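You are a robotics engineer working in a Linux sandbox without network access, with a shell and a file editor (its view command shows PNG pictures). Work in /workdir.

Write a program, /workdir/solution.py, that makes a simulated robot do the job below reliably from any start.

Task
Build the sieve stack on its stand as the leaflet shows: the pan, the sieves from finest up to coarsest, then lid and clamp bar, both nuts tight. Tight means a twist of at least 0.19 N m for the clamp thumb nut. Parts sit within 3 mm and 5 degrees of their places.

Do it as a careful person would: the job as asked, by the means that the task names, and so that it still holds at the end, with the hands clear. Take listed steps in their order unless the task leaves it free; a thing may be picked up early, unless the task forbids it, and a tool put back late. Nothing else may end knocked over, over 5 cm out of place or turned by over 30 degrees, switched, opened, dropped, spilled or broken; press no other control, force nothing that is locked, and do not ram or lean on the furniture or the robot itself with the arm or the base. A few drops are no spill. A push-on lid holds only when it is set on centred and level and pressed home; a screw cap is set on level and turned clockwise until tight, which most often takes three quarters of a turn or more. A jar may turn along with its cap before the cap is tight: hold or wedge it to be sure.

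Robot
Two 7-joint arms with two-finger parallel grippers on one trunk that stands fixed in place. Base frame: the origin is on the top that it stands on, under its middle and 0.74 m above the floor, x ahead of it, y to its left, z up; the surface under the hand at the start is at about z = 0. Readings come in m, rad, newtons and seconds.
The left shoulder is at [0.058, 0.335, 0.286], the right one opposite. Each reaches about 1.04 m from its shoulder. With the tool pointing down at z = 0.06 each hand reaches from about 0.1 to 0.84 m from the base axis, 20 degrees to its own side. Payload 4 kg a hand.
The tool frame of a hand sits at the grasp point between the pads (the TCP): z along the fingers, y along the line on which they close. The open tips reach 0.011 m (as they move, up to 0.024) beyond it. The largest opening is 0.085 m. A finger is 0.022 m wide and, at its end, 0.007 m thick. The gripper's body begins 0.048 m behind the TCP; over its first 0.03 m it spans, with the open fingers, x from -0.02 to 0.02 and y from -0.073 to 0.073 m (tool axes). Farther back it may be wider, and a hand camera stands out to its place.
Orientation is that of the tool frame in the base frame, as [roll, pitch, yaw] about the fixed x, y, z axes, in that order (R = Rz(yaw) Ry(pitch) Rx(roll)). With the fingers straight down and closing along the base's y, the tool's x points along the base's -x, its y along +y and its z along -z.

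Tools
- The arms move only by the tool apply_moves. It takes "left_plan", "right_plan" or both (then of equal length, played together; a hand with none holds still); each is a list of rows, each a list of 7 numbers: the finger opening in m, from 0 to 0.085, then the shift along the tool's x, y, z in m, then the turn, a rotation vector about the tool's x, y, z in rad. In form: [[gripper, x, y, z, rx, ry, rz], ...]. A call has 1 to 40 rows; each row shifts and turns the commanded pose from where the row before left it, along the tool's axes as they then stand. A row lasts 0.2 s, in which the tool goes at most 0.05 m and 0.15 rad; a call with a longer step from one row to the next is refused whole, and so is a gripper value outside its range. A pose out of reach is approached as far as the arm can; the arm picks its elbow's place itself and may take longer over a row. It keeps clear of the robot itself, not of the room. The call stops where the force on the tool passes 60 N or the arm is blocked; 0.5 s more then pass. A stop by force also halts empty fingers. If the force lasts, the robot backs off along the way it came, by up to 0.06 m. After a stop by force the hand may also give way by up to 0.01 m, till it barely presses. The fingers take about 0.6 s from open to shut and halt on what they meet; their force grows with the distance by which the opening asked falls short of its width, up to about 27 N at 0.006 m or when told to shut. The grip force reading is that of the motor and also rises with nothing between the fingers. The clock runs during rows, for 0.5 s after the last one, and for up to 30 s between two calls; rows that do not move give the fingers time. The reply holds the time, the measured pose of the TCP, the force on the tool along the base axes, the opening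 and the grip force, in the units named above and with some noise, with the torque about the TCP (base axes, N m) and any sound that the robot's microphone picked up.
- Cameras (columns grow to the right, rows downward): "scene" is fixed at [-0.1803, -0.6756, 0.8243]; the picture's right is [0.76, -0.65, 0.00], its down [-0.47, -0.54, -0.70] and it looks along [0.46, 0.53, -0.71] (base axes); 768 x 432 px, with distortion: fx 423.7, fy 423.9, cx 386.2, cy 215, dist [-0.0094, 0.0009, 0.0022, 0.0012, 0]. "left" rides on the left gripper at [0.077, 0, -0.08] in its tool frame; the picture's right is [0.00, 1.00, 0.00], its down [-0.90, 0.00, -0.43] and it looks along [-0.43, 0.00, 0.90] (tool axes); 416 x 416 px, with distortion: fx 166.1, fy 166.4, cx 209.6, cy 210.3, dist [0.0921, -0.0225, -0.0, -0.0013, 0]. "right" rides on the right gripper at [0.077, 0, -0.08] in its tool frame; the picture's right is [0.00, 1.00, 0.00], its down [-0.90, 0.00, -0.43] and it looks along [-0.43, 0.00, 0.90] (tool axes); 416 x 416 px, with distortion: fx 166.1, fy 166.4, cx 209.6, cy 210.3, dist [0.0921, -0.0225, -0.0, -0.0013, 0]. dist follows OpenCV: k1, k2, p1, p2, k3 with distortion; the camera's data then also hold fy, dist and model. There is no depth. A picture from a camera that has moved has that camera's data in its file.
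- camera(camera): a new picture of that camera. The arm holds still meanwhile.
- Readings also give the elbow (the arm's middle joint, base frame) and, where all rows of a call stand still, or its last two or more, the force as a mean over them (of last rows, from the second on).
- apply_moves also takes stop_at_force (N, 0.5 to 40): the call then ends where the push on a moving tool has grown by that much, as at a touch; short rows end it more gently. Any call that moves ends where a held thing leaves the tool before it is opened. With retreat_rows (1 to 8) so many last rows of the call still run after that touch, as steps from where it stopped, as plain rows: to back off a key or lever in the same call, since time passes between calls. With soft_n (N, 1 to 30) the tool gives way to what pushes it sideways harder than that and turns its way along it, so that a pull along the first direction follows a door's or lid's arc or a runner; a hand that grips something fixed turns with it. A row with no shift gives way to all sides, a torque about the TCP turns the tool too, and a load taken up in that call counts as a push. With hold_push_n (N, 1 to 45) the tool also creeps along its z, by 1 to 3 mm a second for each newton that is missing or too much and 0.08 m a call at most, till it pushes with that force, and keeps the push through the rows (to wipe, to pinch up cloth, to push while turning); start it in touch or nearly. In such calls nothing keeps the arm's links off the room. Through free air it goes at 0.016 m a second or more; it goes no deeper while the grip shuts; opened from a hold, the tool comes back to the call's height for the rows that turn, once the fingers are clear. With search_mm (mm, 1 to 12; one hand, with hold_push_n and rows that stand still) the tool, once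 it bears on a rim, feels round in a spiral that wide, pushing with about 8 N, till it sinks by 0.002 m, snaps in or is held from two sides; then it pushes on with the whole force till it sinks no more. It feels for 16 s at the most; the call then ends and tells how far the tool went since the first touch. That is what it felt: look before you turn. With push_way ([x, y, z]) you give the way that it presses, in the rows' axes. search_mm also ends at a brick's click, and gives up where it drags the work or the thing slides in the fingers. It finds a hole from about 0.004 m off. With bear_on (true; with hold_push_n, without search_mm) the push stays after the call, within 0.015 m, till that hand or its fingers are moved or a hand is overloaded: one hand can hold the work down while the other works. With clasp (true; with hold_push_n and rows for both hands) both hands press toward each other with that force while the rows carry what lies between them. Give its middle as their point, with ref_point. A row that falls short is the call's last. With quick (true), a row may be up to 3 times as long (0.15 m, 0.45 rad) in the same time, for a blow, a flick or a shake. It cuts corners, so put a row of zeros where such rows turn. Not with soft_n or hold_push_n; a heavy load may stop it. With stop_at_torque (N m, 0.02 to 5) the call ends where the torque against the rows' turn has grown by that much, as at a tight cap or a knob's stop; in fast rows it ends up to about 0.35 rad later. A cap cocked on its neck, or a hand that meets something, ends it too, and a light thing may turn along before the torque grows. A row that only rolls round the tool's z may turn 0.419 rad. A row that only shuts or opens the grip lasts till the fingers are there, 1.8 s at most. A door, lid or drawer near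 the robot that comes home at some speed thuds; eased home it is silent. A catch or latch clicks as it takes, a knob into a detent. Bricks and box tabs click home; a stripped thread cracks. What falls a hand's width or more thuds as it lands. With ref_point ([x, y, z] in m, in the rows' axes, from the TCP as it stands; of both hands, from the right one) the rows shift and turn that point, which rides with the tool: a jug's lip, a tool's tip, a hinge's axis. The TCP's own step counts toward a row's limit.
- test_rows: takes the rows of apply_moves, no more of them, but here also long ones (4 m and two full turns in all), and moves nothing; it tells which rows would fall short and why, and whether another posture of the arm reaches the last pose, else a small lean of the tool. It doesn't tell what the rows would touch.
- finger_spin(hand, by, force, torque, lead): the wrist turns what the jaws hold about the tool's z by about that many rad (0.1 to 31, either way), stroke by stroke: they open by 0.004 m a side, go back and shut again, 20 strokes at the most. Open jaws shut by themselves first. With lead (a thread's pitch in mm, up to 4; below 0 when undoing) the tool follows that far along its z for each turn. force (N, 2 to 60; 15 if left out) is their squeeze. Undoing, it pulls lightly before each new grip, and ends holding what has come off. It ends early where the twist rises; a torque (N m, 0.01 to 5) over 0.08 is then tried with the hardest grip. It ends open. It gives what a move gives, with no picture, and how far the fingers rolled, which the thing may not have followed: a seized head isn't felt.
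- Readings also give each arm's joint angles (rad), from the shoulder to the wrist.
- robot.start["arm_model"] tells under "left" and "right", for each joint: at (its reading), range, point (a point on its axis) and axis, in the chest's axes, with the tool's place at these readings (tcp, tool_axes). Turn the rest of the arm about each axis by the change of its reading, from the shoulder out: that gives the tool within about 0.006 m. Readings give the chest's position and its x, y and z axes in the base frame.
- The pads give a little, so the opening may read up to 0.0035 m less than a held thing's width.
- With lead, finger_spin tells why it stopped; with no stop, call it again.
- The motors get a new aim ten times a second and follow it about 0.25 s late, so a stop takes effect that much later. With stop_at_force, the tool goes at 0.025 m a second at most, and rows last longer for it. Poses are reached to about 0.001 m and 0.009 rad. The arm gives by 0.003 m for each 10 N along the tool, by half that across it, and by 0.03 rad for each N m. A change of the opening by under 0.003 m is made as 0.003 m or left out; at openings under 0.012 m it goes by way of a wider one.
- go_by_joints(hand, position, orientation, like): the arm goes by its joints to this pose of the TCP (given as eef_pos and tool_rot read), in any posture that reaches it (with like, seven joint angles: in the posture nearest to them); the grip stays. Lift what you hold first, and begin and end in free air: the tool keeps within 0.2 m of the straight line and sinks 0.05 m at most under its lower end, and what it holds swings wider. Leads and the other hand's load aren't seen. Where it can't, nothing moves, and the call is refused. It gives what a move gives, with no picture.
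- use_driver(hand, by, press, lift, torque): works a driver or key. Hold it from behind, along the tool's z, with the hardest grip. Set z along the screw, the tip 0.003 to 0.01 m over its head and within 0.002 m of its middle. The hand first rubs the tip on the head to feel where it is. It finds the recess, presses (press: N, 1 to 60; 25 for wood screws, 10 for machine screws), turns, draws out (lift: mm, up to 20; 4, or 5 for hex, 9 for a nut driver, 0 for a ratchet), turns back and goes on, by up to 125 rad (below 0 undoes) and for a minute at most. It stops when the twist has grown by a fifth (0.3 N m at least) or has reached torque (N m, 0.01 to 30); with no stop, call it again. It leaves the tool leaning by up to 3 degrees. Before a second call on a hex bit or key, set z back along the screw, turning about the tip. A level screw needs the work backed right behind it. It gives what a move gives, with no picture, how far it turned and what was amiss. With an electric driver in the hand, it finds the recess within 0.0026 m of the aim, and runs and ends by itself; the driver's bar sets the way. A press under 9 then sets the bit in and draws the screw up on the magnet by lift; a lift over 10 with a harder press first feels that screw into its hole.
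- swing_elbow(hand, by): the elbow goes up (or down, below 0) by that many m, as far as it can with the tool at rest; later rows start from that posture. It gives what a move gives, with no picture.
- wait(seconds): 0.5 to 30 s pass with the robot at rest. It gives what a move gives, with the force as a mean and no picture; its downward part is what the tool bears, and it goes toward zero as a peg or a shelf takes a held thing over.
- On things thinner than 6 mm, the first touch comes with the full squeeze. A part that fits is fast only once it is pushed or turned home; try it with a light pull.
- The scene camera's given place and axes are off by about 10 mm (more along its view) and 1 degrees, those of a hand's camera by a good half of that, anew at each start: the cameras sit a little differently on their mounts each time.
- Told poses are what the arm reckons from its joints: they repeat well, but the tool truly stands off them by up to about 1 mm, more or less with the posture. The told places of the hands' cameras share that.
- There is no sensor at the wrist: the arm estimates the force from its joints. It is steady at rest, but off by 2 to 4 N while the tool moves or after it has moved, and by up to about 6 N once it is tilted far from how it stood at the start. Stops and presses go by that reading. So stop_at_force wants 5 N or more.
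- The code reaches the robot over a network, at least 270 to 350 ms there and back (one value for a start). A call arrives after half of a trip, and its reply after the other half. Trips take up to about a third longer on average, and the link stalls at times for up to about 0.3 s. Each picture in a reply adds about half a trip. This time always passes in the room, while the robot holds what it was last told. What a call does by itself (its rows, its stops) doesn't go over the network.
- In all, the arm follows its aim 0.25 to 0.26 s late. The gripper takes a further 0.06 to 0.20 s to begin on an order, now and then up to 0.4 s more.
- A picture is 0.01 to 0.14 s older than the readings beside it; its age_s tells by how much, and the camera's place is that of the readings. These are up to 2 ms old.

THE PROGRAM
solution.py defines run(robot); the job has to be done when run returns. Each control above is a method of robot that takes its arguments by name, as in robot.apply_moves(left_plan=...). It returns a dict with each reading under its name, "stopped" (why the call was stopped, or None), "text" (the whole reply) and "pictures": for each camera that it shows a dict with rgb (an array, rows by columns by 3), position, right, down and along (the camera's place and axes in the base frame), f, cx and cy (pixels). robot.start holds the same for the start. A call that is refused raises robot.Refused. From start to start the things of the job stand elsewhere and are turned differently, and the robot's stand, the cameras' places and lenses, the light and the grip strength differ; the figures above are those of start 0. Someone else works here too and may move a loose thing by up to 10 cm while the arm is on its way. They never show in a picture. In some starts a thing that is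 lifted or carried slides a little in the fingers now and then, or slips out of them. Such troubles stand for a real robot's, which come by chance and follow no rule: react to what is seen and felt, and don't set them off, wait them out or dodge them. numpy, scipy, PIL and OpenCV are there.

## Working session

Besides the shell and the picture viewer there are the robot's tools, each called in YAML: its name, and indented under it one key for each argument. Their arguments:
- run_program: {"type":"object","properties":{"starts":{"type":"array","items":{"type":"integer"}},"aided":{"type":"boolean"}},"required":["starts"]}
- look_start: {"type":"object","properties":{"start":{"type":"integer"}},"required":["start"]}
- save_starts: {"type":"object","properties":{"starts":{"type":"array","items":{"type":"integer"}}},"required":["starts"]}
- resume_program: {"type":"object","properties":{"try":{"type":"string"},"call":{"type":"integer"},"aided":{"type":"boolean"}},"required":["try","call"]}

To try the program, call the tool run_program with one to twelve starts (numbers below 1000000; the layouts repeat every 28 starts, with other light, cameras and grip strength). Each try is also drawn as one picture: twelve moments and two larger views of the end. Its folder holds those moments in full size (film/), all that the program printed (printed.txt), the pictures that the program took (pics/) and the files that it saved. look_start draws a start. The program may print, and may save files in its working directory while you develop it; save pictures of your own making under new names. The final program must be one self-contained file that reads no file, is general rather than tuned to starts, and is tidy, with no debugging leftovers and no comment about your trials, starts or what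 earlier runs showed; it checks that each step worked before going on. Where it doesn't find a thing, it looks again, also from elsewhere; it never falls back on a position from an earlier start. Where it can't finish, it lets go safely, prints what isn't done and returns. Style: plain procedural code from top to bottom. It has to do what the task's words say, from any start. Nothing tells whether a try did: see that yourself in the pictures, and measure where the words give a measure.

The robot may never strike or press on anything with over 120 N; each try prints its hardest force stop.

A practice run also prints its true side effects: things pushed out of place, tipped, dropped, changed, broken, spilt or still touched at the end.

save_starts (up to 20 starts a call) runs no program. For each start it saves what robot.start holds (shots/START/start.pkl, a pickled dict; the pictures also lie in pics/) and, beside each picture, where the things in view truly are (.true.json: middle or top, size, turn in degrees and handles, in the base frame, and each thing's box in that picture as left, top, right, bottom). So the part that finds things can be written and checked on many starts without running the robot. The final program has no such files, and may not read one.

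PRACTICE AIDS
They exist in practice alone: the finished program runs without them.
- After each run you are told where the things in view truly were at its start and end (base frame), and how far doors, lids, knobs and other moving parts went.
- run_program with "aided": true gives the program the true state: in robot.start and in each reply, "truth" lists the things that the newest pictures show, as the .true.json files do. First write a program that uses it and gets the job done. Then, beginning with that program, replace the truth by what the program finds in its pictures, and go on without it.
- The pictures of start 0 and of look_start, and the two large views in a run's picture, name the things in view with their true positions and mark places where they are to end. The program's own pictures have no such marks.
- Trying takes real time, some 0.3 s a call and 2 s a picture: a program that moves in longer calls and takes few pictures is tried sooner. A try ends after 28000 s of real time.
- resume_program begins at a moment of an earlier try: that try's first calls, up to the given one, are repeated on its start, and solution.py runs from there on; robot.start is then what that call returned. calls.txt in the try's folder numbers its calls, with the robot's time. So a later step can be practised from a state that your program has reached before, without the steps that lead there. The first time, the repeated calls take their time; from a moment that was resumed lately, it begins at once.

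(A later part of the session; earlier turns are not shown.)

```bash
cd /workdir && cat dev/p2_see.py dev/p3_find.py
```

```text
# ------------------------------------------------------------------ pictures

def camera_pose(view, correction=None):
    """Place of the camera and its axes as rows, with the correction of its mount."""
    correction = state["correction"][view["hand"]] if correction is None else correction
    return view["place"] + correction[:3] @ view["axes"], Rotation.from_rotvec(correction[3:]).as_matrix() @ view["axes"]


def project(view, points, pose=None):
    """Pixels of points. Those behind or far beside the camera come to lie outside the picture."""
    place, axes = camera_pose(view) if pose is None else pose
    local = (points - place.astype(points.dtype)) @ axes.T.astype(points.dtype)
    depth = np.maximum(local[..., 2], 1e-4)
    x, y = np.clip(local[..., 0] / depth, -9, 9), np.clip(local[..., 1] / depth, -9, 9)
    k1, k2, p1, p2, k3 = view["dist"]
    r2 = np.minimum(x * x + y * y, 3.6)
    gain = 1 + r2 * (k1 + r2 * (k2 + r2 * k3))
    (fx, _, cx), (_, fy, cy), _ = view["lens"].tolist()
    return np.stack([(x * gain + 2 * p1 * x * y + p2 * (r2 + 2 * x * x)) * fx + cx,
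                     (y * gain + 2 * p2 * x * y + p1 * (r2 + 2 * y * y)) * fy + cy], -1)


def sample(layer, pixels):
    flat = pixels.reshape(-1, pixels.shape[-2], 2).astype(np.float32)
    return cv2.remap(layer, flat, None, cv2.INTER_LINEAR).reshape(pixels.shape[:-1] + layer.shape[2:])


def unhidden(view):
    """1 for the pixels that the robot itself doesn't cover."""
    hand, size = view["hand"], view["rgb"].shape[0]
    place, axes = camera_pose(view)
    pixels = np.stack(np.meshgrid(*[np.arange(2.0, size, 4)] * 2), -1).reshape(-1, 1, 2)
    rays = np.c_[cv2.undistortPoints(pixels, view["lens"], np.array(view["dist"]))[:, 0], np.ones(len(pixels))] @ axes
    rays /= norm(rays)[:, None]
    balls = [MAST, [[x, 0, 0.09, 0.042] for x in np.linspace(-0.09, 0.055, 5)] + [[0, 0, 0.03, 0.048]]]
    for arm in HANDS:
        spheres = np.c_[arm_spheres(arm, reading(arm, "joint angles"), hand_spheres(0.085))]
        balls += [spheres[:11] if arm == hand else spheres, [[*SHOULDER[arm][:2], z, 0.055] for z in np.arange(1, 8) * 0.04]]
    balls = np.vstack(balls)
    ahead = rays @ (balls[:, :3] - place).T
    covered = ((ahead > 0) & (norm(balls[:, :3] - place) ** 2 - ahead ** 2 < balls[:, 3] ** 2)).any(1)
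    mask = cv2.resize((~covered).astype(np.uint8).reshape(size // 4, -1), (size, size), interpolation=cv2.INTER_NEAREST)
    half = float(reading(hand, "gripper_width")) / 2
    tip = FINGER_TIP - 0.013 * (half / 0.0425) ** 3
    finger = np.array([[0.012, 0, -0.044], [0.012, 0.6 * half, -0.044], [-0.011, half, tip], [0.012, half, tip],
                       [0.012, half + 0.009, tip], [0.012, half + 0.01, tip - 0.036], [0.012, half + 0.022, tip - 0.036],
                       [0.012, 0.055 + 0.55 * half, -0.06 + 0.3 * half], [0.012, 0.06, -0.075], [0.012, 0, -0.075]])
    pos, rot = view["tool"]
    for side in (1, -1):
        outline = np.rint(project(view, pos + finger * [1, side, 1] @ rot.T)).astype(np.int32)
        cv2.fillPoly(mask, [outline], 0)
        cv2.polylines(mask, [outline], True, 0, 5 if state["correction"][hand].any() else 25)
    mask[:2] = mask[-2:] = mask[:, :2] = mask[:, -2:] = 0
    return mask.astype(np.float32)


def make_view(hand, picture):
    axes = Rotation.from_matrix([picture["right"], picture["down"], picture["along"]]).as_matrix()
    place = np.array(picture["position"], float)
    pos, rot = read_pose(hand)
    state["mounts"][hand].append(np.r_[axes @ (pos - place), Rotation.from_matrix(axes @ rot).as_rotvec()])
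    mount = np.mean(state["mounts"][hand], 0)
    to_tool, tool_axes = state["mount"][hand] = mount[:3], Rotation.from_rotvec(mount[3:]).as_matrix()
    view = dict(hand=hand, rgb=picture["rgb"].astype(np.float32), place=place, axes=axes,
                tool=(place + to_tool @ axes, axes.T @ tool_axes), dist=[float(k) for k in picture["dist"]],
                lens=np.array([[picture["f"], 0, picture["cx"]], [0, picture["fy"], picture["cy"]], [0, 0, 1.0]]))
    view["open"] = unhidden(view)
    state["pictured"][hand] = view["tool"]
    return view


def take_picture(hand):
    return make_view(hand, state["robot"].camera(camera=hand)["pictures"][hand])


def tones(rgb):
    """Two colour ratios and the brightness, all as logarithms."""
    red, green, blue = np.moveaxis(np.log(rgb + 6), -1, 0)
    return np.stack([green - red, blue - green, green], -1)


def table_pixels(view):
    """1 where the picture shows bare table. Its tone is the commonest one that is clearly not grey."""
    tone = tones(cv2.GaussianBlur(view["rgb"], (0, 0), 0.8))
    usual = state["table_tone"].get(view["hand"])
    if usual is None:
        alike = (view["open"] > 0) & (tone[..., 0] > 0.08) & (abs(tone[..., 1]) < 0.2) & (tone[..., 2] > 4)
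    else:
        alike = (view["open"] > 0) & (abs(tone - usual) < [0.1, 0.05, 0.8]).all(-1)
    view["table_tone"] = np.median(tone[alike], 0) if usual is None or alike.sum() > 5000 else usual
    state["table_tone"].setdefault(view["hand"], view["table_tone"])
    off = tone - view["table_tone"]
    return ((abs(off[..., 0] - 0.06) < 0.17) & (abs(off[..., 1]) < 0.08) & (off[..., 2] > -1.2)) * view["open"]


def level_points(places, height):
    return np.concatenate([places, np.full_like(places[..., :1], height)], -1)


def add_to_map(view):
    pixels = project(view, level_points(GRID, 0))
    bare = cv2.morphologyEx((sample(table_pixels(view), pixels) > 0.7).astype(np.uint8), cv2.MORPH_OPEN, np.ones((5, 5))) > 0
    distance = norm(level_points(GRID, 0) - view["place"].astype(np.float32))
    state["bare"] |= bare & (distance < 0.9)
    near = (sample(view["open"], pixels) > 0.5) & (distance < 0.66)
    state["looks"] += near * np.where(bare, 9, 1)


def signed_distance(inside):
    """Distance to a region of the map, negative within it."""
    inside = inside.astype(np.uint8)
    return (cv2.distanceTransform(1 - inside, cv2.DIST_L2, 5) - cv2.distanceTransform(inside, cv2.DIST_L2, 5)) * CELL


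def update_map():
    """Works out where the arms may go: over the table, and low only where no tall thing may stand."""
    _, labels, stats, _ = cv2.connectedComponentsWithStats(state["bare"].astype(np.uint8))
    bare = (stats[labels, cv2.CC_STAT_AREA] * CELL ** 2 > 0.02) & (labels > 0)
    table = np.zeros(bare.shape, np.uint8)
    cv2.fillConvexPoly(table, cv2.convexHull(cv2.findNonZero((bare | state["footprint"]).astype(np.uint8))), 1)
    state["to_table"] = signed_distance(table)
    state["to_bounds"] = -state["to_table"]
    rows = prisms()
    for row in rows:
        bare |= prism_distance(level_points(GRID, row[6]), row[None])[..., 0] < 0.015
    disc = cv2.getStructuringElement(cv2.MORPH_ELLIPSE, (29, 29))
    state["to_tall"] = signed_distance(cv2.morphologyEx((~bare & (table > 0)).astype(np.uint8), cv2.MORPH_OPEN, disc))


def best_outlook(wanted):
    """The hand and posture from which most of the wanted places on the table can be seen."""
    best = []
    for hand in HANDS:
        joints = random_postures(hand, 700, (0.33, 0.48), (-0.1, 0.6))
        joints = joints[clearance(hand, joints, tool_shape(hand)) > 0.03]
        _, _, pos, rot = forward(hand, joints)
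        to_tool, tool_axes = state["mount"][hand]
        local = (wanted - pos[:, None]) @ rot @ tool_axes.T + to_tool
        across, down = local[..., 0] / abs(local[..., 2]), local[..., 1] / abs(local[..., 2])
        count = ((local[..., 2] > 0) & (abs(across) < 1.05) & (abs(down + 0.5) < 0.58) & (norm(local) < 0.62)).sum(1)
        effort = norm((joints - reading(hand, "joint angles")) * JOINT_COST)
        best += [(count[i] / (3 + effort[i]), count[i], hand, joints[i]) for i in range(len(joints))]
    return max(best, key=lambda option: option[0])[1:]


# ------------------------------------------------------------------ fitting outlines to a picture

def circle(radius, height, count=48, at=0.0, faces=0):
    """Edge points as rows: place, direction, and the way that they must face the camera to be seen (or zeros)."""
    out = turn(2, np.arange(count) * 2 * np.pi / count)[..., 0]
    return np.hstack([radius * out + [at, 0, height], np.cross(UP, out), faces * out])


def rectangle(half_x, half_y, height):
    corners = np.array([[1, 1, 1], [-1, 1, 1], [-1, -1, 1], [1, -1, 1]]) * [half_x, half_y, height]
    sides = [np.linspace(a, b, int(norm(b - a) / 0.006) + 2)[1:-1] for a, b in zip(corners, np.roll(corners, 1, 0))]
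    return np.vstack([np.hstack([side, np.tile((side[1] - side[0]) / 0.006, (len(side), 1)), 0 * side]) for side in sides])


def at_both_rods(radius, height, count):
    return np.vstack([circle(radius, height, count, at) for at in (ROD_SPAN, -ROD_SPAN)])


# Per kind: the edges that place it exactly, and further ones that only help to tell it from a near miss.
EDGES = {
    "ring": (np.vstack([circle(RING_OUT, RING_TOP, 72), circle(RING_IN, RING_TOP, 72)]),
             np.vstack([circle(RING_IN, 0.007, 72, faces=-1), circle(RING_OUT, 0.006, 72, faces=1)])),
    "lid": (circle(RING_OUT, LID_TOP, 96), circle(0.011, 0.032, 24)),
    "nut": (np.vstack([circle(NUT_OUT, 0.015, 36), circle(0.012, NUT_TOP, 24), circle(0.0047, NUT_TOP, 36)]),
            circle(NUT_OUT, 0.003, 24, faces=1)),
    "bar": (np.vstack([rectangle(0.104, 0.018, BAR_TOP), at_both_rods(0.0046, BAR_TOP, 16), circle(0.012, BAR_TOP, 20)]),
            np.zeros((0, 9))),
    "stand": (np.vstack([circle(SEAT_OUT, SEAT_TOP, 60), circle(SEAT_IN, SEAT_TOP, 60), rectangle(0.105, 0.07, PLATE_TOP)]),
              at_both_rods(0.008, 0.02, 12)),
    "rod": (circle(0.0037, ROD_TOP, 32), np.zeros((0, 9)))}


def edge_field(rgb, blur=0.6):
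    """The colour gradient as a vector at twice its angle, and its square."""
    smooth = cv2.GaussianBlur(rgb, (0, 0), blur)
    dx, dy = (cv2.Scharr(smooth, cv2.CV_32F, *order) / 32 for order in ((1, 0), (0, 1)))
    xx, xy, yy = (np.einsum("ijk,ijk->ij", a, b) for a, b in ((dx, dx), (dx, dy), (dy, dy)))
    return np.stack([xx - yy, 2 * xy], -1), (xx + yy)[..., None]


def edge_layer(view, blur):
    """Edges at double size to score a fit on: widened and alike in weight with a blur, sharp without."""
    if "edges" not in view:
        field, square = edge_field(cv2.resize(view["rgb"], None, fx=2, fy=2, interpolation=cv2.INTER_CUBIC), 1.0)
        field *= cv2.resize(view["open"], None, fx=2, fy=2)[..., None]
        view["edges"] = {0: 0.2 * field / (square + 4) ** 0.7, 1: field / (square + 12)}
    if blur not in view["edges"]:
        view["edges"][blur] = cv2.GaussianBlur(view["edges"][1], (0, 0), blur)
    return view["edges"][blur]


def fit(view, kind, pos, axes, play):
    """Shifts and turns a kind's edges onto the picture's. Each row of play is a likely shift and turn (base axes).

    Returns the place, the axes, how well the edges match (up to 1) and the share of them that is in view."""
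    camera, play = camera_pose(view), np.array(play, float)
    total = np.zeros(len(play))
    for scale, blur in ((16, 5), (8, 2.5), (4, 1.5), (2, 1), (1, 0), (0.5, 0), (0.25, 0), (0.1, 0)):
        edges = np.vstack(EDGES[kind]) if blur else EDGES[kind][0]
        arms, along, faces = (edges[:, k:k + 3] @ axes.T for k in (0, 3, 6))
        keep = np.einsum("ij,ij->i", faces, camera[0] - pos - arms) >= 0
        arms, along = arms[keep], along[keep]
        pixels = project(view, pos + arms, camera)
        seen = sample(view["open"], pixels) > 0.5
        if seen.mean() < 0.15:
            return pos, axes, 0.0, seen.mean()
        tangent = project(view, pos + arms + 1e-4 * along, camera) - pixels
        angle = np.arctan2(tangent[:, 0], -tangent[:, 1])
        shifts = (project(view, pos + arms + 0.01 * (play[:, None, :3] + np.cross(play[:, None, 3:], arms)), camera) - pixels) * 100
        across = (shifts[..., 0] * np.cos(angle) + shifts[..., 1] * np.sin(angle))[:, seen]
        spread = np.linalg.cholesky(np.linalg.inv(across @ across.T / seen.sum() / (0.6 * scale) ** 2 + np.eye(len(play))))
        trials = rng.normal(size=((400 if blur else 80) * len(play), len(play))) @ spread.T
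        trials[0] = 0
        moved = 2 * (pixels + (trials @ shifts.reshape(len(play), -1)).reshape(len(trials), -1, 2)) + 0.5
        wanted = np.c_[np.cos(2 * angle), np.sin(2 * angle)].astype(np.float32).ravel() / seen.sum()
        score = sample(edge_layer(view, blur), moved).reshape(len(trials), -1) @ wanted
        step = trials[np.argmax(score - 0.003 * norm(total + trials) ** 2)]
        total += step
        pos, axes = pos + step @ play[:, :3], Rotation.from_rotvec(step @ play[:, 3:]).as_matrix() @ axes
    return pos, axes, float(sample(edge_layer(view, 1), moved[:1]).ravel() @ wanted), seen.mean()


def level_play(shift, yaw=0.0, height=0.0):
    rows = np.diag([shift, shift, height, 0, 0, yaw])
    return rows[rows.any(1)]


# ------------------------------------------------------------------ finding the parts

ROUND = RINGS + ["lid", "stand"]
# The colour ratios of each sieve's wall, from grey.
WALL_TONE = {"purple": (-0.19, 0.3), "yellow": (-0.09, -0.48), "blue": (0.24, 0.31), "orange": (-0.36, -0.35),
             "green": (0.37, -0.27), "red": (-0.55, -0.03)}
KERNEL_X, KERNEL_Y = np.meshgrid(*[np.arange(-48, 49) * CELL] * 2)


def kind_of(name):
    return "ring" if name in RINGS else "nut" if name in NUTS else name


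def peaks(score, least, spacing):
    found = np.argwhere((score >= cv2.dilate(score, np.ones((spacing, spacing)))) & (score > least))
    return [tuple(cell) for i, cell in enumerate(found) if not (norm(found[:i] - cell) < spacing / 2).any()]


def mean_under(layer, shape, factor=1):
    return cv2.filter2D(layer, -1, (factor * shape / shape.sum()).astype(np.float32), borderType=cv2.BORDER_CONSTANT)


def guesses(view, table):
    """Kind, rough place and yaw of whatever looks like a part in the picture."""
    near = abs(GRID - view["place"][:2]) < 0.6
    places = GRID[near[:, 0, 1]][:, near[0, :, 0]]
    pixels = project(view, level_points(places, 0.016))
    rgb, clear, bare = sample(view["rgb"], pixels), sample(view["open"], pixels), sample(table, pixels)
    radius, twice = np.hypot(KERNEL_X, KERNEL_Y), 2 * np.arctan2(KERNEL_Y, KERNEL_X)

    field, square = edge_field(np.log(rgb + 30))
    field *= cv2.erode(clear, np.ones((3, 3)))[..., None] / (square + 0.0006)
    band = np.exp(-0.5 * ((radius - RING_OUT) / 0.0022) ** 2)
    score = mean_under(field[..., 0], band, np.cos(twice)) + mean_under(field[..., 1], band, np.sin(twice))
    found = [("ring", places[cell], 0.0) for cell in peaks(score, 0.42, 48)]

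    score = mean_under(clear - bare, radius < 0.012) + mean_under(bare, abs(radius - 0.027) < 0.004)
    found += [("nut", places[cell], 0.0) for cell in peaks(score, 1.5, 16)]

    light = ((clear - bare) * (tones(rgb)[..., 2] > view["table_tone"][2] - 0.2))[::2, ::2]
    yaws, scores = np.arange(24) * np.pi / 24, []
    for yaw in yaws:
        along, across = (abs(KERNEL_X * np.cos(a) + KERNEL_Y * np.sin(a))[::2, ::2] for a in (yaw, yaw + np.pi / 2))
        outside = np.maximum(along - 0.104, across - 0.018)
        scores.append(mean_under(light, outside < -0.003) - mean_under(light, abs(outside - 0.011) < 0.005))
    best = np.argmax(scores, 0)
    return found + [("bar", places[::2, ::2][cell], yaws[best[cell]]) for cell in peaks(np.max(scores, 0), 0.62, 40)]


def share(view, layer, points):
    """Mean of a layer over those of the points that are in view."""
    pixels = project(view, points)
    clear = sample(view["open"], pixels)
    return float((sample(layer, pixels) * clear).sum() / max(clear.sum(), 1))


def round_misfits(view, table, pos):
    """How little the circle of a ring at pos looks like each of the round parts."""
    tone = tones(view["rgb"]) - view["table_tone"] + [0.17, 0, 0]
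    wall = np.vstack([circle(0.0515, RING_TOP), circle(RING_IN, 0.021, faces=-1), circle(RING_OUT, 0.021, faces=1)])
    way = view["place"] - pos - wall[:, :3]
    pixels = project(view, pos + wall[np.einsum("ij,ij->i", wall[:, 6:], way) >= 0.15 * norm(way) * norm(wall[:, 6:]), :3])
    wall = sample(tone, pixels)[sample(view["open"], pixels) > 0.5]
    colour = np.median(wall[:, :2], 0)
    inside = np.stack(np.meshgrid(*[np.arange(-0.03, 0.0301, 0.0015)] * 2), -1)
    pixels = project(view, pos + level_points(inside, 0.012))
    light, clear = sample(tone, pixels)[..., 2], sample(view["open"], pixels) > 0.99
    if clear.mean() < 0.3:
        return np.ones(len(ROUND))
    floor = np.median(light[clear])
    light[~clear] = floor
    smooth, weight = (cv2.GaussianBlur(layer * clear, (0, 0), 2)[clear] for layer in (light, 1.0))
    grain = abs(light[clear] - smooth / weight)
    dark = np.clip((min(floor, 0) - np.percentile(wall[:, 2], 25) - 0.2) / 0.25, 0, 1)
    knob = np.clip((floor - np.percentile(light[norm(inside) < 0.016], 15) - 0.2) / 0.5, 0, 1)
    mesh = np.clip(np.log(np.median(grain) / 0.004 + 1e-6) / 1.3, 0, 1)
    plate = np.clip((0.6 - share(view, table, pos + circle(0.068, 0.012)[:, :3])) / 0.25, 0, 1)
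    grey = norm(colour) / 0.2
    misfits = {"black": grey + 1 - dark + knob, "pan": grey + dark + knob + mesh, "white": grey + dark + knob + 1 - mesh,
               "lid": grey + 1 - knob, "stand": grey + knob + 2 - 3 * plate}
    for name, usual in WALL_TONE.items():
        usual = np.array(usual)
        misfits[name] = norm(colour - usual * np.clip(colour @ usual / (usual @ usual), 0.6, 2)) / 0.2
    return np.minimum([misfits[name] + plate for name in ROUND], 2)


def sightings(view):
    """The parts that a picture shows on the table."""
    table, found = table_pixels(view), []
    for kind, place, yaw in guesses(view, table):
        pos, axes, match, seen = fit(view, kind, np.r_[place, 0.0], turn(2, yaw), level_play(0.012, 0.1 * (kind == "bar")))
        distance = norm(pos - view["place"])
        if match < 0.55 or seen < 0.6 or distance > 0.75:
            continue
        if kind == "nut" and np.diff([share(view, table, pos + circle(r, NUT_TOP)[:, :3]) for r in (0.009, 0.02)]) < 0.5:
            continue
        misfits = np.zeros(1)
        if kind == "ring":
            misfits = round_misfits(view, table, pos)
            best = ROUND[np.argmin(misfits)]
            if best in ("lid", "stand"):
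                height = LID_TOP if best == "lid" else SEAT_TOP
                pos = pos + (pos - view["place"]) * [1, 1, 0] * (RING_TOP - height) / (view["place"][2] - RING_TOP)
                yaws = np.arange(12) * np.pi / 12 if best == "stand" else [0]
                pos, axes, match, _ = max((fit(view, best, pos, turn(2, yaw), level_play(0.004, 0.1 * (best == "stand")))
                                           for yaw in yaws), key=lambda result: result[2])
        found.append(dict(kind=kind, pos=pos, yaw=yaw_of(axes), misfits=misfits,
                          weight=(match * seen * view["place"][2] / distance) ** 2 / distance ** 2))
    return found


def identify(found):
    """Gives the parts that still lie about their places from sightings. Returns the names that were seen."""
    groups = []
    for sighting in sorted(found, key=lambda one: -one["weight"]):
        if state["placed"] and norm((sighting["pos"] - things["stand"]["pos"])[:2]) < 0.07:
            continue
        same = [group for group in groups if group[0]["kind"] == sighting["kind"]
                and norm(group[0]["pos"] - sighting["pos"]) < (0.025 if sighting["kind"] == "nut" else 0.06)]
        (same[0] if same else groups).append(sighting if same else [sighting])
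    names = ORDER[len(state["placed"]):] + ["stand"] * (not state["placed"])
    cost = np.full((len(names), len(groups) + len(names)), 1.5)
    for i, name in enumerate(names):
        for j, group in enumerate(groups):
            weights = np.array([one["weight"] for one in group])
            if group[0]["kind"] != ("ring" if name in ROUND else kind_of(name)):
                cost[i, j] = 9
                continue
            misfits = [one["misfits"][ROUND.index(name)] if name in ROUND else 0.5 for one in group]
            away = norm(things[name]["pos"] - group[0]["pos"]) if name in things else 0.05
            cost[i, j] = np.average(misfits, weights=weights ** 2) + 0.5 / (weights.sum() + 0.3) + 2 * min(away, 0.1)
            if name in NUTS and name in things and away > 0.03:
                cost[i, j] = 9
    seen = []
    for i, j in zip(*linear_sum_assignment(cost)):
        if j < len(groups):
            best = groups[j][0]
            close = [one for one in groups[j] if norm(one["pos"] - best["pos"]) < 0.012]
            pos = np.average([one["pos"] for one in close], 0, [one["weight"] ** 2 for one in close])
            things[names[i]] = dict(kind=kind_of(names[i]), pos=pos, yaw=best["yaw"])
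            seen.append(names[i])
    return seen


def look_out(wanted, least=1):
    """Takes a picture from where most of the wanted places show; None if that is fewer than least."""
    count, hand, joints = best_outlook(level_points(GRID[::12, ::12][wanted[::12, ::12]], 0))
    if count < least:
        return None
    travel(hand, joints)
    view = take_picture(hand)
    add_to_map(view)
    return view


def survey():
    """Looks over the whole table until it is mapped and every part is found. Returns the pictures."""
    views = [make_view(hand, state["robot"].start["pictures"][hand]) for hand in HANDS]
    for view in views:
        add_to_map(view)
    found = sightings(views[0]) + sightings(views[1])
    for hand in HANDS:
        rise(hand, max(0.01, 0.34 - tool_pose(hand)[0][2]))
    for count in range(30):
        things.clear()
        complete = len(identify(found)) == len(ORDER) + 1
        update_map()
        if complete and count > 11:
            break
        view = look_out((state["looks"] < 2 + count // 8) & (state["to_table"] < 0.08), 50 if complete else 1)
        if view:
            views.append(view)
            found += sightings(view)
        elif complete:
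            break
    else:
        raise RuntimeError("couldn't find: " + ", ".join(name for name in ORDER + ["stand"] if name not in things))
    return views


def postures_over(hand, point, height, yaws, lean=0.0, sight=(0.03, 0)):
    """Free postures with the TCP at height, in which the camera sees point in the direction sight (tool x, y)."""
    yaw, swivel = (choice.ravel() for choice in np.meshgrid(yaws, [0, 0.3, -0.3]))
    rot = pointing_down(yaw, lean)
    to_tool, tool_axes = state["mount"][hand]
    camera, way = rot @ (-to_tool @ tool_axes), rot @ [*sight, 1]
    pos = point - camera - way * (point[2] - height - camera[:, 2:]) / way[:, 2:]
    joints = inverse(hand, pos, rot, swivel)
    return joints[clearance(hand, joints, tool_shape(hand)) > 0.017]


def nearest(options, joints, weights=JOINT_COST):
    return options[np.argmin(norm((options - joints) * weights))]


def mount_from(views, middle):
    """The correction of a camera's mount that makes its pictures of one ring agree, and what is left over (px)."""
    hand = views[0]["hand"]
    for shift, height in ((0.012, 0.008), (0.003, 0.002)):
        marks = []
        for view in views:
            pos, _, match, _ = fit(view, "ring", middle, np.eye(3), level_play(shift, height=height))
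            if match < 0.5:
                return np.inf
            top = pos[None] + RING_TOP * UP
            marks.append(np.r_[project(view, top)[0], 50 * np.log(norm(top[0] - camera_pose(view)[0]))])

        def misses(unknown):
            top, rows = np.r_[unknown[6:], RING_TOP][None], []
            for view, mark in zip(views, marks):
                pose = camera_pose(view, unknown[:6])
                rows.append(np.r_[project(view, top, pose)[0], 50 * np.log(norm(top[0] - pose[0]))] - mark)
            return np.r_[np.ravel(rows * np.array([1, 1, 0.3])), 30 * unknown[:3], 12 * unknown[3:6]]

        result = least_squares(misses, np.r_[state["correction"][hand], middle[:2]], x_scale=0.01)
        state["correction"][hand], middle = result.x[:6], np.r_[result.x[6:], 0]
    return abs(result.fun[:-6]).max()


def calibrate(hand):
    """Measures how the hand's camera truly sits, from pictures of one ring with the wrist turned all round."""
    stations = [(0.3, (0, 0.6), -2.2), (0.1, (0, 0), -2.2), (0.1, (-0.35, 0.5), -1.1), (0.1, (0, 0), 0),
                (0.1, (-0.35, -0.5), 1.1), (0.1, (0, 0), 2.2), (0.3, (0, -0.6), 2.2)]
    park(HANDS[hand == "left"])
    set_fingers(hand, OPENING["ring"])
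    if reading(hand, "joint angles")[6] > 0:
        stations.reverse()
    tried = []
    for _ in range(4):
        plans = []
        for name in set(RINGS) - set(tried):
            middle = things[name]["pos"] + RING_TOP * UP
            options = [postures_over(hand, middle, height, ALL_ROUND, 0, sight) for height, sight, _ in stations]
            if all(len(choice) for choice in options):
                wanted = [[0, 0, 0, 0, 0, 0, wrist] for _, _, wrist in stations]
                route = np.array([nearest(*pair, [0, 0, 1, 0, 1, 0, 1]) for pair in zip(options, wanted)])
                plans.append((abs(route - wanted)[:, [2, 4, 6]].sum() + 3 * (name in ("pan", "green", "black"))
                              + 2 * norm(middle - things["stand"]["pos"]), name, route))
        if not plans:
            break
        _, name, route = min(plans, key=lambda plan: plan[0])
        tried.append(name)
        views = []
        for joints in route:
            travel(hand, joints)
            views.append(take_picture(hand))
        if mount_from(views, things[name]["pos"]) < 0.8:
            return
        state["correction"][hand] = np.zeros(6)
        identify(sightings(views[-1]))
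        stations.reverse()
    raise RuntimeError(f"couldn't calibrate the {hand} camera")


def find_again(name, around):
    """Looks for a part that isn't where it was: close by first, then ever farther off."""
    things.pop(name, None)
    for count, reach in enumerate([0.13, 0.2, 0.2, 0.3, 0.3, 0.45, 0.45] + [2] * 12):
        if count in (0, 7):
            state["looks"][:] = 0
        near = (norm(GRID - around[:2].astype(np.float32)) < reach) & (state["to_table"] < 0)
        view = look_out(near & (state["looks"] < 2)) or look_out(near)
        if view and name in identify(sightings(view)):
            return
    raise RuntimeError(f"couldn't find the {name} again")
```

```bash
cd /workdir && cat dev/p4_grasp.py && cat dev/aid.py
```

```text
# ------------------------------------------------------------------ choosing a grasp

GRIP_HEIGHT = {"ring": 0.036, "lid": 0.0365, "bar": 0.025, "nut": 0.0275}  # of the TCP over the underside
OPENING = {"ring": 0.024, "lid": 0.044, "bar": 0.058, "nut": 0.046}
HELD_WIDTH = {"ring": 0.005, "lid": 0.022, "bar": 0.036, "nut": 0.026}
# Where a part's middle may lie from the fingers: toward the camera's side, and along the closing line.
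HOLDS = {"ring": np.array([[0, 0.0515], [0, -0.0515]]), "bar": np.array([[0, 0], [0.045, 0], [-0.045, 0]]),
         "lid": np.zeros((1, 2)), "nut": np.zeros((1, 2))}
HOVER = 0.07
LEANS = np.array([0, 0.2, -0.2, 0.4, -0.4, 0.6, -0.6, 0.8, -0.8])
ALL_ROUND = np.arange(24) * np.pi / 12


def grip_pose(kind, pos, yaw, hold, lean):
    """Tool pose that holds a part at pos."""
    rot = pointing_down(yaw, lean)
    height = GRIP_HEIGHT[kind] + FINGER_TIP * (np.cos(lean) - 1) + 0.011 * abs(np.sin(lean))
    aside = np.einsum("...ij,...j->...i", pointing_down(yaw)[..., :2], HOLDS[kind][hold])
    return pos + np.multiply.outer(height, UP) - aside - 0.017 * rot[..., 2] * [1, 1, 0], rot


def approaches(hand, name, pos, yaws, top, leave_out):
    """Ways for one hand to come straight down from a height to the part at pos, the best first."""
    kind = kind_of(name)
    choices = np.meshgrid(yaws, range(len(HOLDS[kind])), LEANS, [0, 0.3, -0.3, 0.6, -0.6])
    yaw, hold, lean, swivel = (choice.ravel() for choice in choices)
    tcp, rot = grip_pose(kind, pos, yaw, hold, lean)
    shape = hand_spheres(OPENING[kind])
    room = np.full(len(yaw), 0.03)
    for height in np.linspace(0, top, int(top / 0.035) + 1):
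        joints = inverse(hand, tcp + height * UP, rot, swivel)
        joints[room < 0.003] = np.nan
        room = np.minimum(room, clearance(hand, joints, shape, leave_out, low=True))
    room[clearance(hand, joints, shape) < 0.017] = -1
    reserve = np.minimum(joints - JOINT_LOW, JOINT_HIGH - joints).min(1).clip(0, 0.35)
    cost = 4 * abs(lean) + 1.5 * abs(swivel) - 60 * room - 2 * reserve + 0.1 * abs(joints[:, 6]) + 0.3 * abs(joints[:, 0])
    return [dict(hand=hand, yaw=yaw[i], hold=hold[i], lean=lean[i], joints=joints[i], cost=cost[i], top=top)
            for i in np.argsort(cost) if room[i] > 0.003]


def seat_of(name):
    """Where the middle of a part's underside belongs."""
    lid_top = PLATE_TOP + len(RINGS) * RING_STEP + LID_TOP
    if name in NUTS:
        return rod_places()[NUTS.index(name)] + (lid_top + BAR_TOP) * UP
    return things["stand"]["pos"] + (lid_top if name == "bar" else PLATE_TOP + ORDER.index(name) * RING_STEP) * UP


def placings(name):
    """Ways to bring a part down to its seat."""
    kind, seat = kind_of(name), seat_of(name)
    yaws = things["stand"]["yaw"] + {"ring": np.add.outer([0, np.pi], [0, 0.2, -0.2, 0.4, -0.4]).ravel(),
                                     "bar": np.array([0, np.pi])}.get(kind, ALL_ROUND)
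    if kind == "nut":
        seat = seat + (ROD_TOP - seat[2]) * UP
    leave_out = state["placed"] + [name] + ["rods"] * (kind == "nut")
    ways = [way for hand in HANDS for way in approaches(hand, name, seat, yaws, ROD_TOP + 0.03 - seat[2], leave_out)]
    return sorted((way for way in ways if kind != "bar" or way["hold"] == 0), key=lambda way: way["cost"])


def pickings(name):
    thing = things[name]
    yaws = thing["yaw"] + np.array([0, np.pi]) if thing["kind"] == "bar" else ALL_ROUND
    return [way for hand in HANDS for way in approaches(hand, name, thing["pos"], yaws, HOVER, [name])]


def pair_up(picks, puts):
    """Picks and puts that go with the same grip, the best first."""
    best = {}
    for put in reversed(puts):
        best[put["hand"], put["hold"], put["lean"]] = put
    pairs = [(pick, best[grip]) for pick in picks if (grip := (pick["hand"], pick["hold"], pick["lean"])) in best]
    return sorted(pairs, key=lambda pair: pair[0]["cost"] + pair[1]["cost"]
                  + 0.5 * norm((pair[0]["joints"] - pair[1]["joints"]) * JOINT_COST))


# ---- development wrapper
import pickle,time,sys,traceback,zlib
np.set_printoptions(precision=4,suppress=True,linewidth=170)
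LOGF=open('log.txt','w',buffering=1)
def log(*a):
    __builtins__['print'](f"{state['reading']['t']:7.1f} #{NC[0]}",*a,file=LOGF) if isinstance(__builtins__,dict) else __builtins__.print(f"{state['reading']['t']:7.1f} #{NC[0]}",*a,file=LOGF)
_print=print
def print(*a): log('PRINT',*a);_print(*[str(x)[:150] for x in a])
KNOWN=('hardest press','stops so far','t:','left_','right_','chest','left joints','right joints')
NC=[0];NP=[0];TR=[None]
_command=command
def command(control,**a):
    s=_command(control,**a);r=state['reading'];NC[0]+=1
    tx=[l for l in r['text'].split('\n') if not l.startswith(KNOWN) and l!=s]
    if control=='finger_spin': log('   spin',a,{k:v for k,v in r.items() if not k.startswith(('left','right','chest','text','truth','pictures'))},reading(a['hand'],'eef_pos'),reading(a['hand'],'moment'))
    if s and 'as much as was asked' in s and not tx: log('   touch')
    elif s or tx: log('   ',control,'STOP',s,tx)
    return s
VF=open('views.pkl','wb')
def take_picture(hand):
    r=state['robot'].camera(camera=hand);NC[0]+=1;NP[0]+=1;TR[0]=r.get('truth')
    p=dict(r['pictures'][hand]);p['rgb']=cv2.imencode('.png',p['rgb'])[1]
    pickle.dump((NC[0],hand,{k:v for k,v in state['reading'].items() if k not in('pictures','arm_model','truth','text')},p,r.get('truth'),state['correction'][hand],state['held'],things,state['placed']),VF);VF.flush()
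    return make_view(hand,r['pictures'][hand])
def true_near(kind,c):
    key={'ring':('sieve','pan'),'rod':('stand',)}.get(kind,(kind,))
    T=[t for t in TR[0] or [] if t['name'].split()[-1] in key]
    return min(T,key=lambda t:norm(np.array(t['centre'])-c)) if T else None
_fit=fit
def fit(view,kind,pos,axes,play):
    o=_fit(view,kind,pos,axes,play);who=sys._getframe(1).f_code.co_name
    if who not in('sightings','<genexpr>','<listcomp>','mount_from'):
        c=o[0]+o[1][:,2]*{'ring':.0135,'lid':.016,'nut':.008,'bar':.006}.get(kind,.117);t=true_near(kind,c);e=''
        if t:
            tc=np.array(t['centre'])
            if kind=='rod':
                u=turn(2,np.radians(t['yaw']))[:,0]*ROD_SPAN;tc=min(tc+u,tc-u,key=lambda p:norm(p-c))
            e=f"err {((c-tc)*1000).round(1)} tilt {t['tilt']}"
        R=view['tool'][1] if who=='fit_in_hand' else np.eye(3)
        log(f"   fit {who} {kind} d {((o[0]-pos)@R*1000).round(1)} r {(Rotation.from_matrix(o[1]@axes.T).as_rotvec()@R).round(3)} m {o[2]:.2f} seen {o[3]:.2f} {e}")
    return o
def _wrap(name,show):
    f=globals()[name]
    def g(*a,**k):
        t0=time.process_time()
        try: o=f(*a,**k)
        except RuntimeError as e: log(name,'RAISED',e);raise
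        log(name,show(o,*a,**k),f"cpu {time.process_time()-t0:.1f}");return o
    globals()[name]=g
def _things(*a):
    T=state['robot'].start.get('truth') or [];TR[0]=T;out=[]
    for n,th in things.items():
        t=true_near(th['kind'],th['pos']);out.append(f"{n} {th['pos'][:2].round(3)}"+(f" e{1000*norm(np.array(t['centre'][:2])-th['pos'][:2]):.0f}" if t else ''))
    return '; '.join(out)
def _map(*a):
    im=np.dstack([state['bare']*120+(state['to_table']<0)*60,np.minimum(state['looks'],3)*60,(state['to_tall']<0)*255]).astype(np.uint8)
    cv2.imwrite('map.png',im[::-1]);pickle.dump(({k:(v.astype(np.float16) if k.startswith('to_') else v) for k,v in state.items() if k not in('robot','reading','looks')},things),open('map.pkl','wb'));return _things()
_wrap('survey',lambda o:f"{len(o)} views");_wrap('get_bearings',_map)
_wrap('mount_from',lambda o,v,m:f"{o:.2f} {state['correction'][v[0]['hand']]}")
_wrap('pick_up',lambda o,n,w:f"{n} {w['hand']} hold {w['hold']} lean {w['lean']} w {state['held']['width']} off {state['held']['offset']} q {w['joints'].round(2)}")
_wrap('lower',lambda o,w,p,*a,**k:f"{o} at {held_place()} - aim {((held_place()-p)*1000).round(1)} F {reading(w['hand'],'ft_force')}")
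_wrap('line_up',lambda o,w,p:f"{((held_place()-p)*1000).round(2)} {Rotation.from_matrix(tool_pose(w['hand'])[1]@level_pose(w,p)[1].T).as_rotvec().round(4)} F {reading(w['hand'],'ft_force')}")
_cg=check_grip
def check_grip(v):
    h=state['held'];a,b=h['offset'],h['axes'];_cg(v)
    if h['offset'] is not a: log('SLID',h['name'],((h['offset']-a)*1000).round(1),Rotation.from_matrix(h['axes']@b.T).as_rotvec().round(3))
_wrap('install',lambda o,n:f"DONE {n}");_wrap('hand_over',lambda o,n,*a:f"{n} {things[n]['pos']}");_wrap('find_again',lambda o,n,a:f"{n} {things[n]['pos']}")
_wrap('measure_rods',lambda o,w:f"{things['stand']}");_wrap('centre_lid',lambda o,w:f"{((things['lid']['pos']-seat_of('lid'))*1000).round(2)}")
_wrap('screw_down',lambda o,n,g:f"{n} {o} {things[n]['pos']}")
_run=run
def run(robot):
    pickle.dump({k:v for k,v in robot.start.items()},open('start.pkl','wb'))
    try: _run(robot)
    except Exception: log(traceback.format_exc());raise
```

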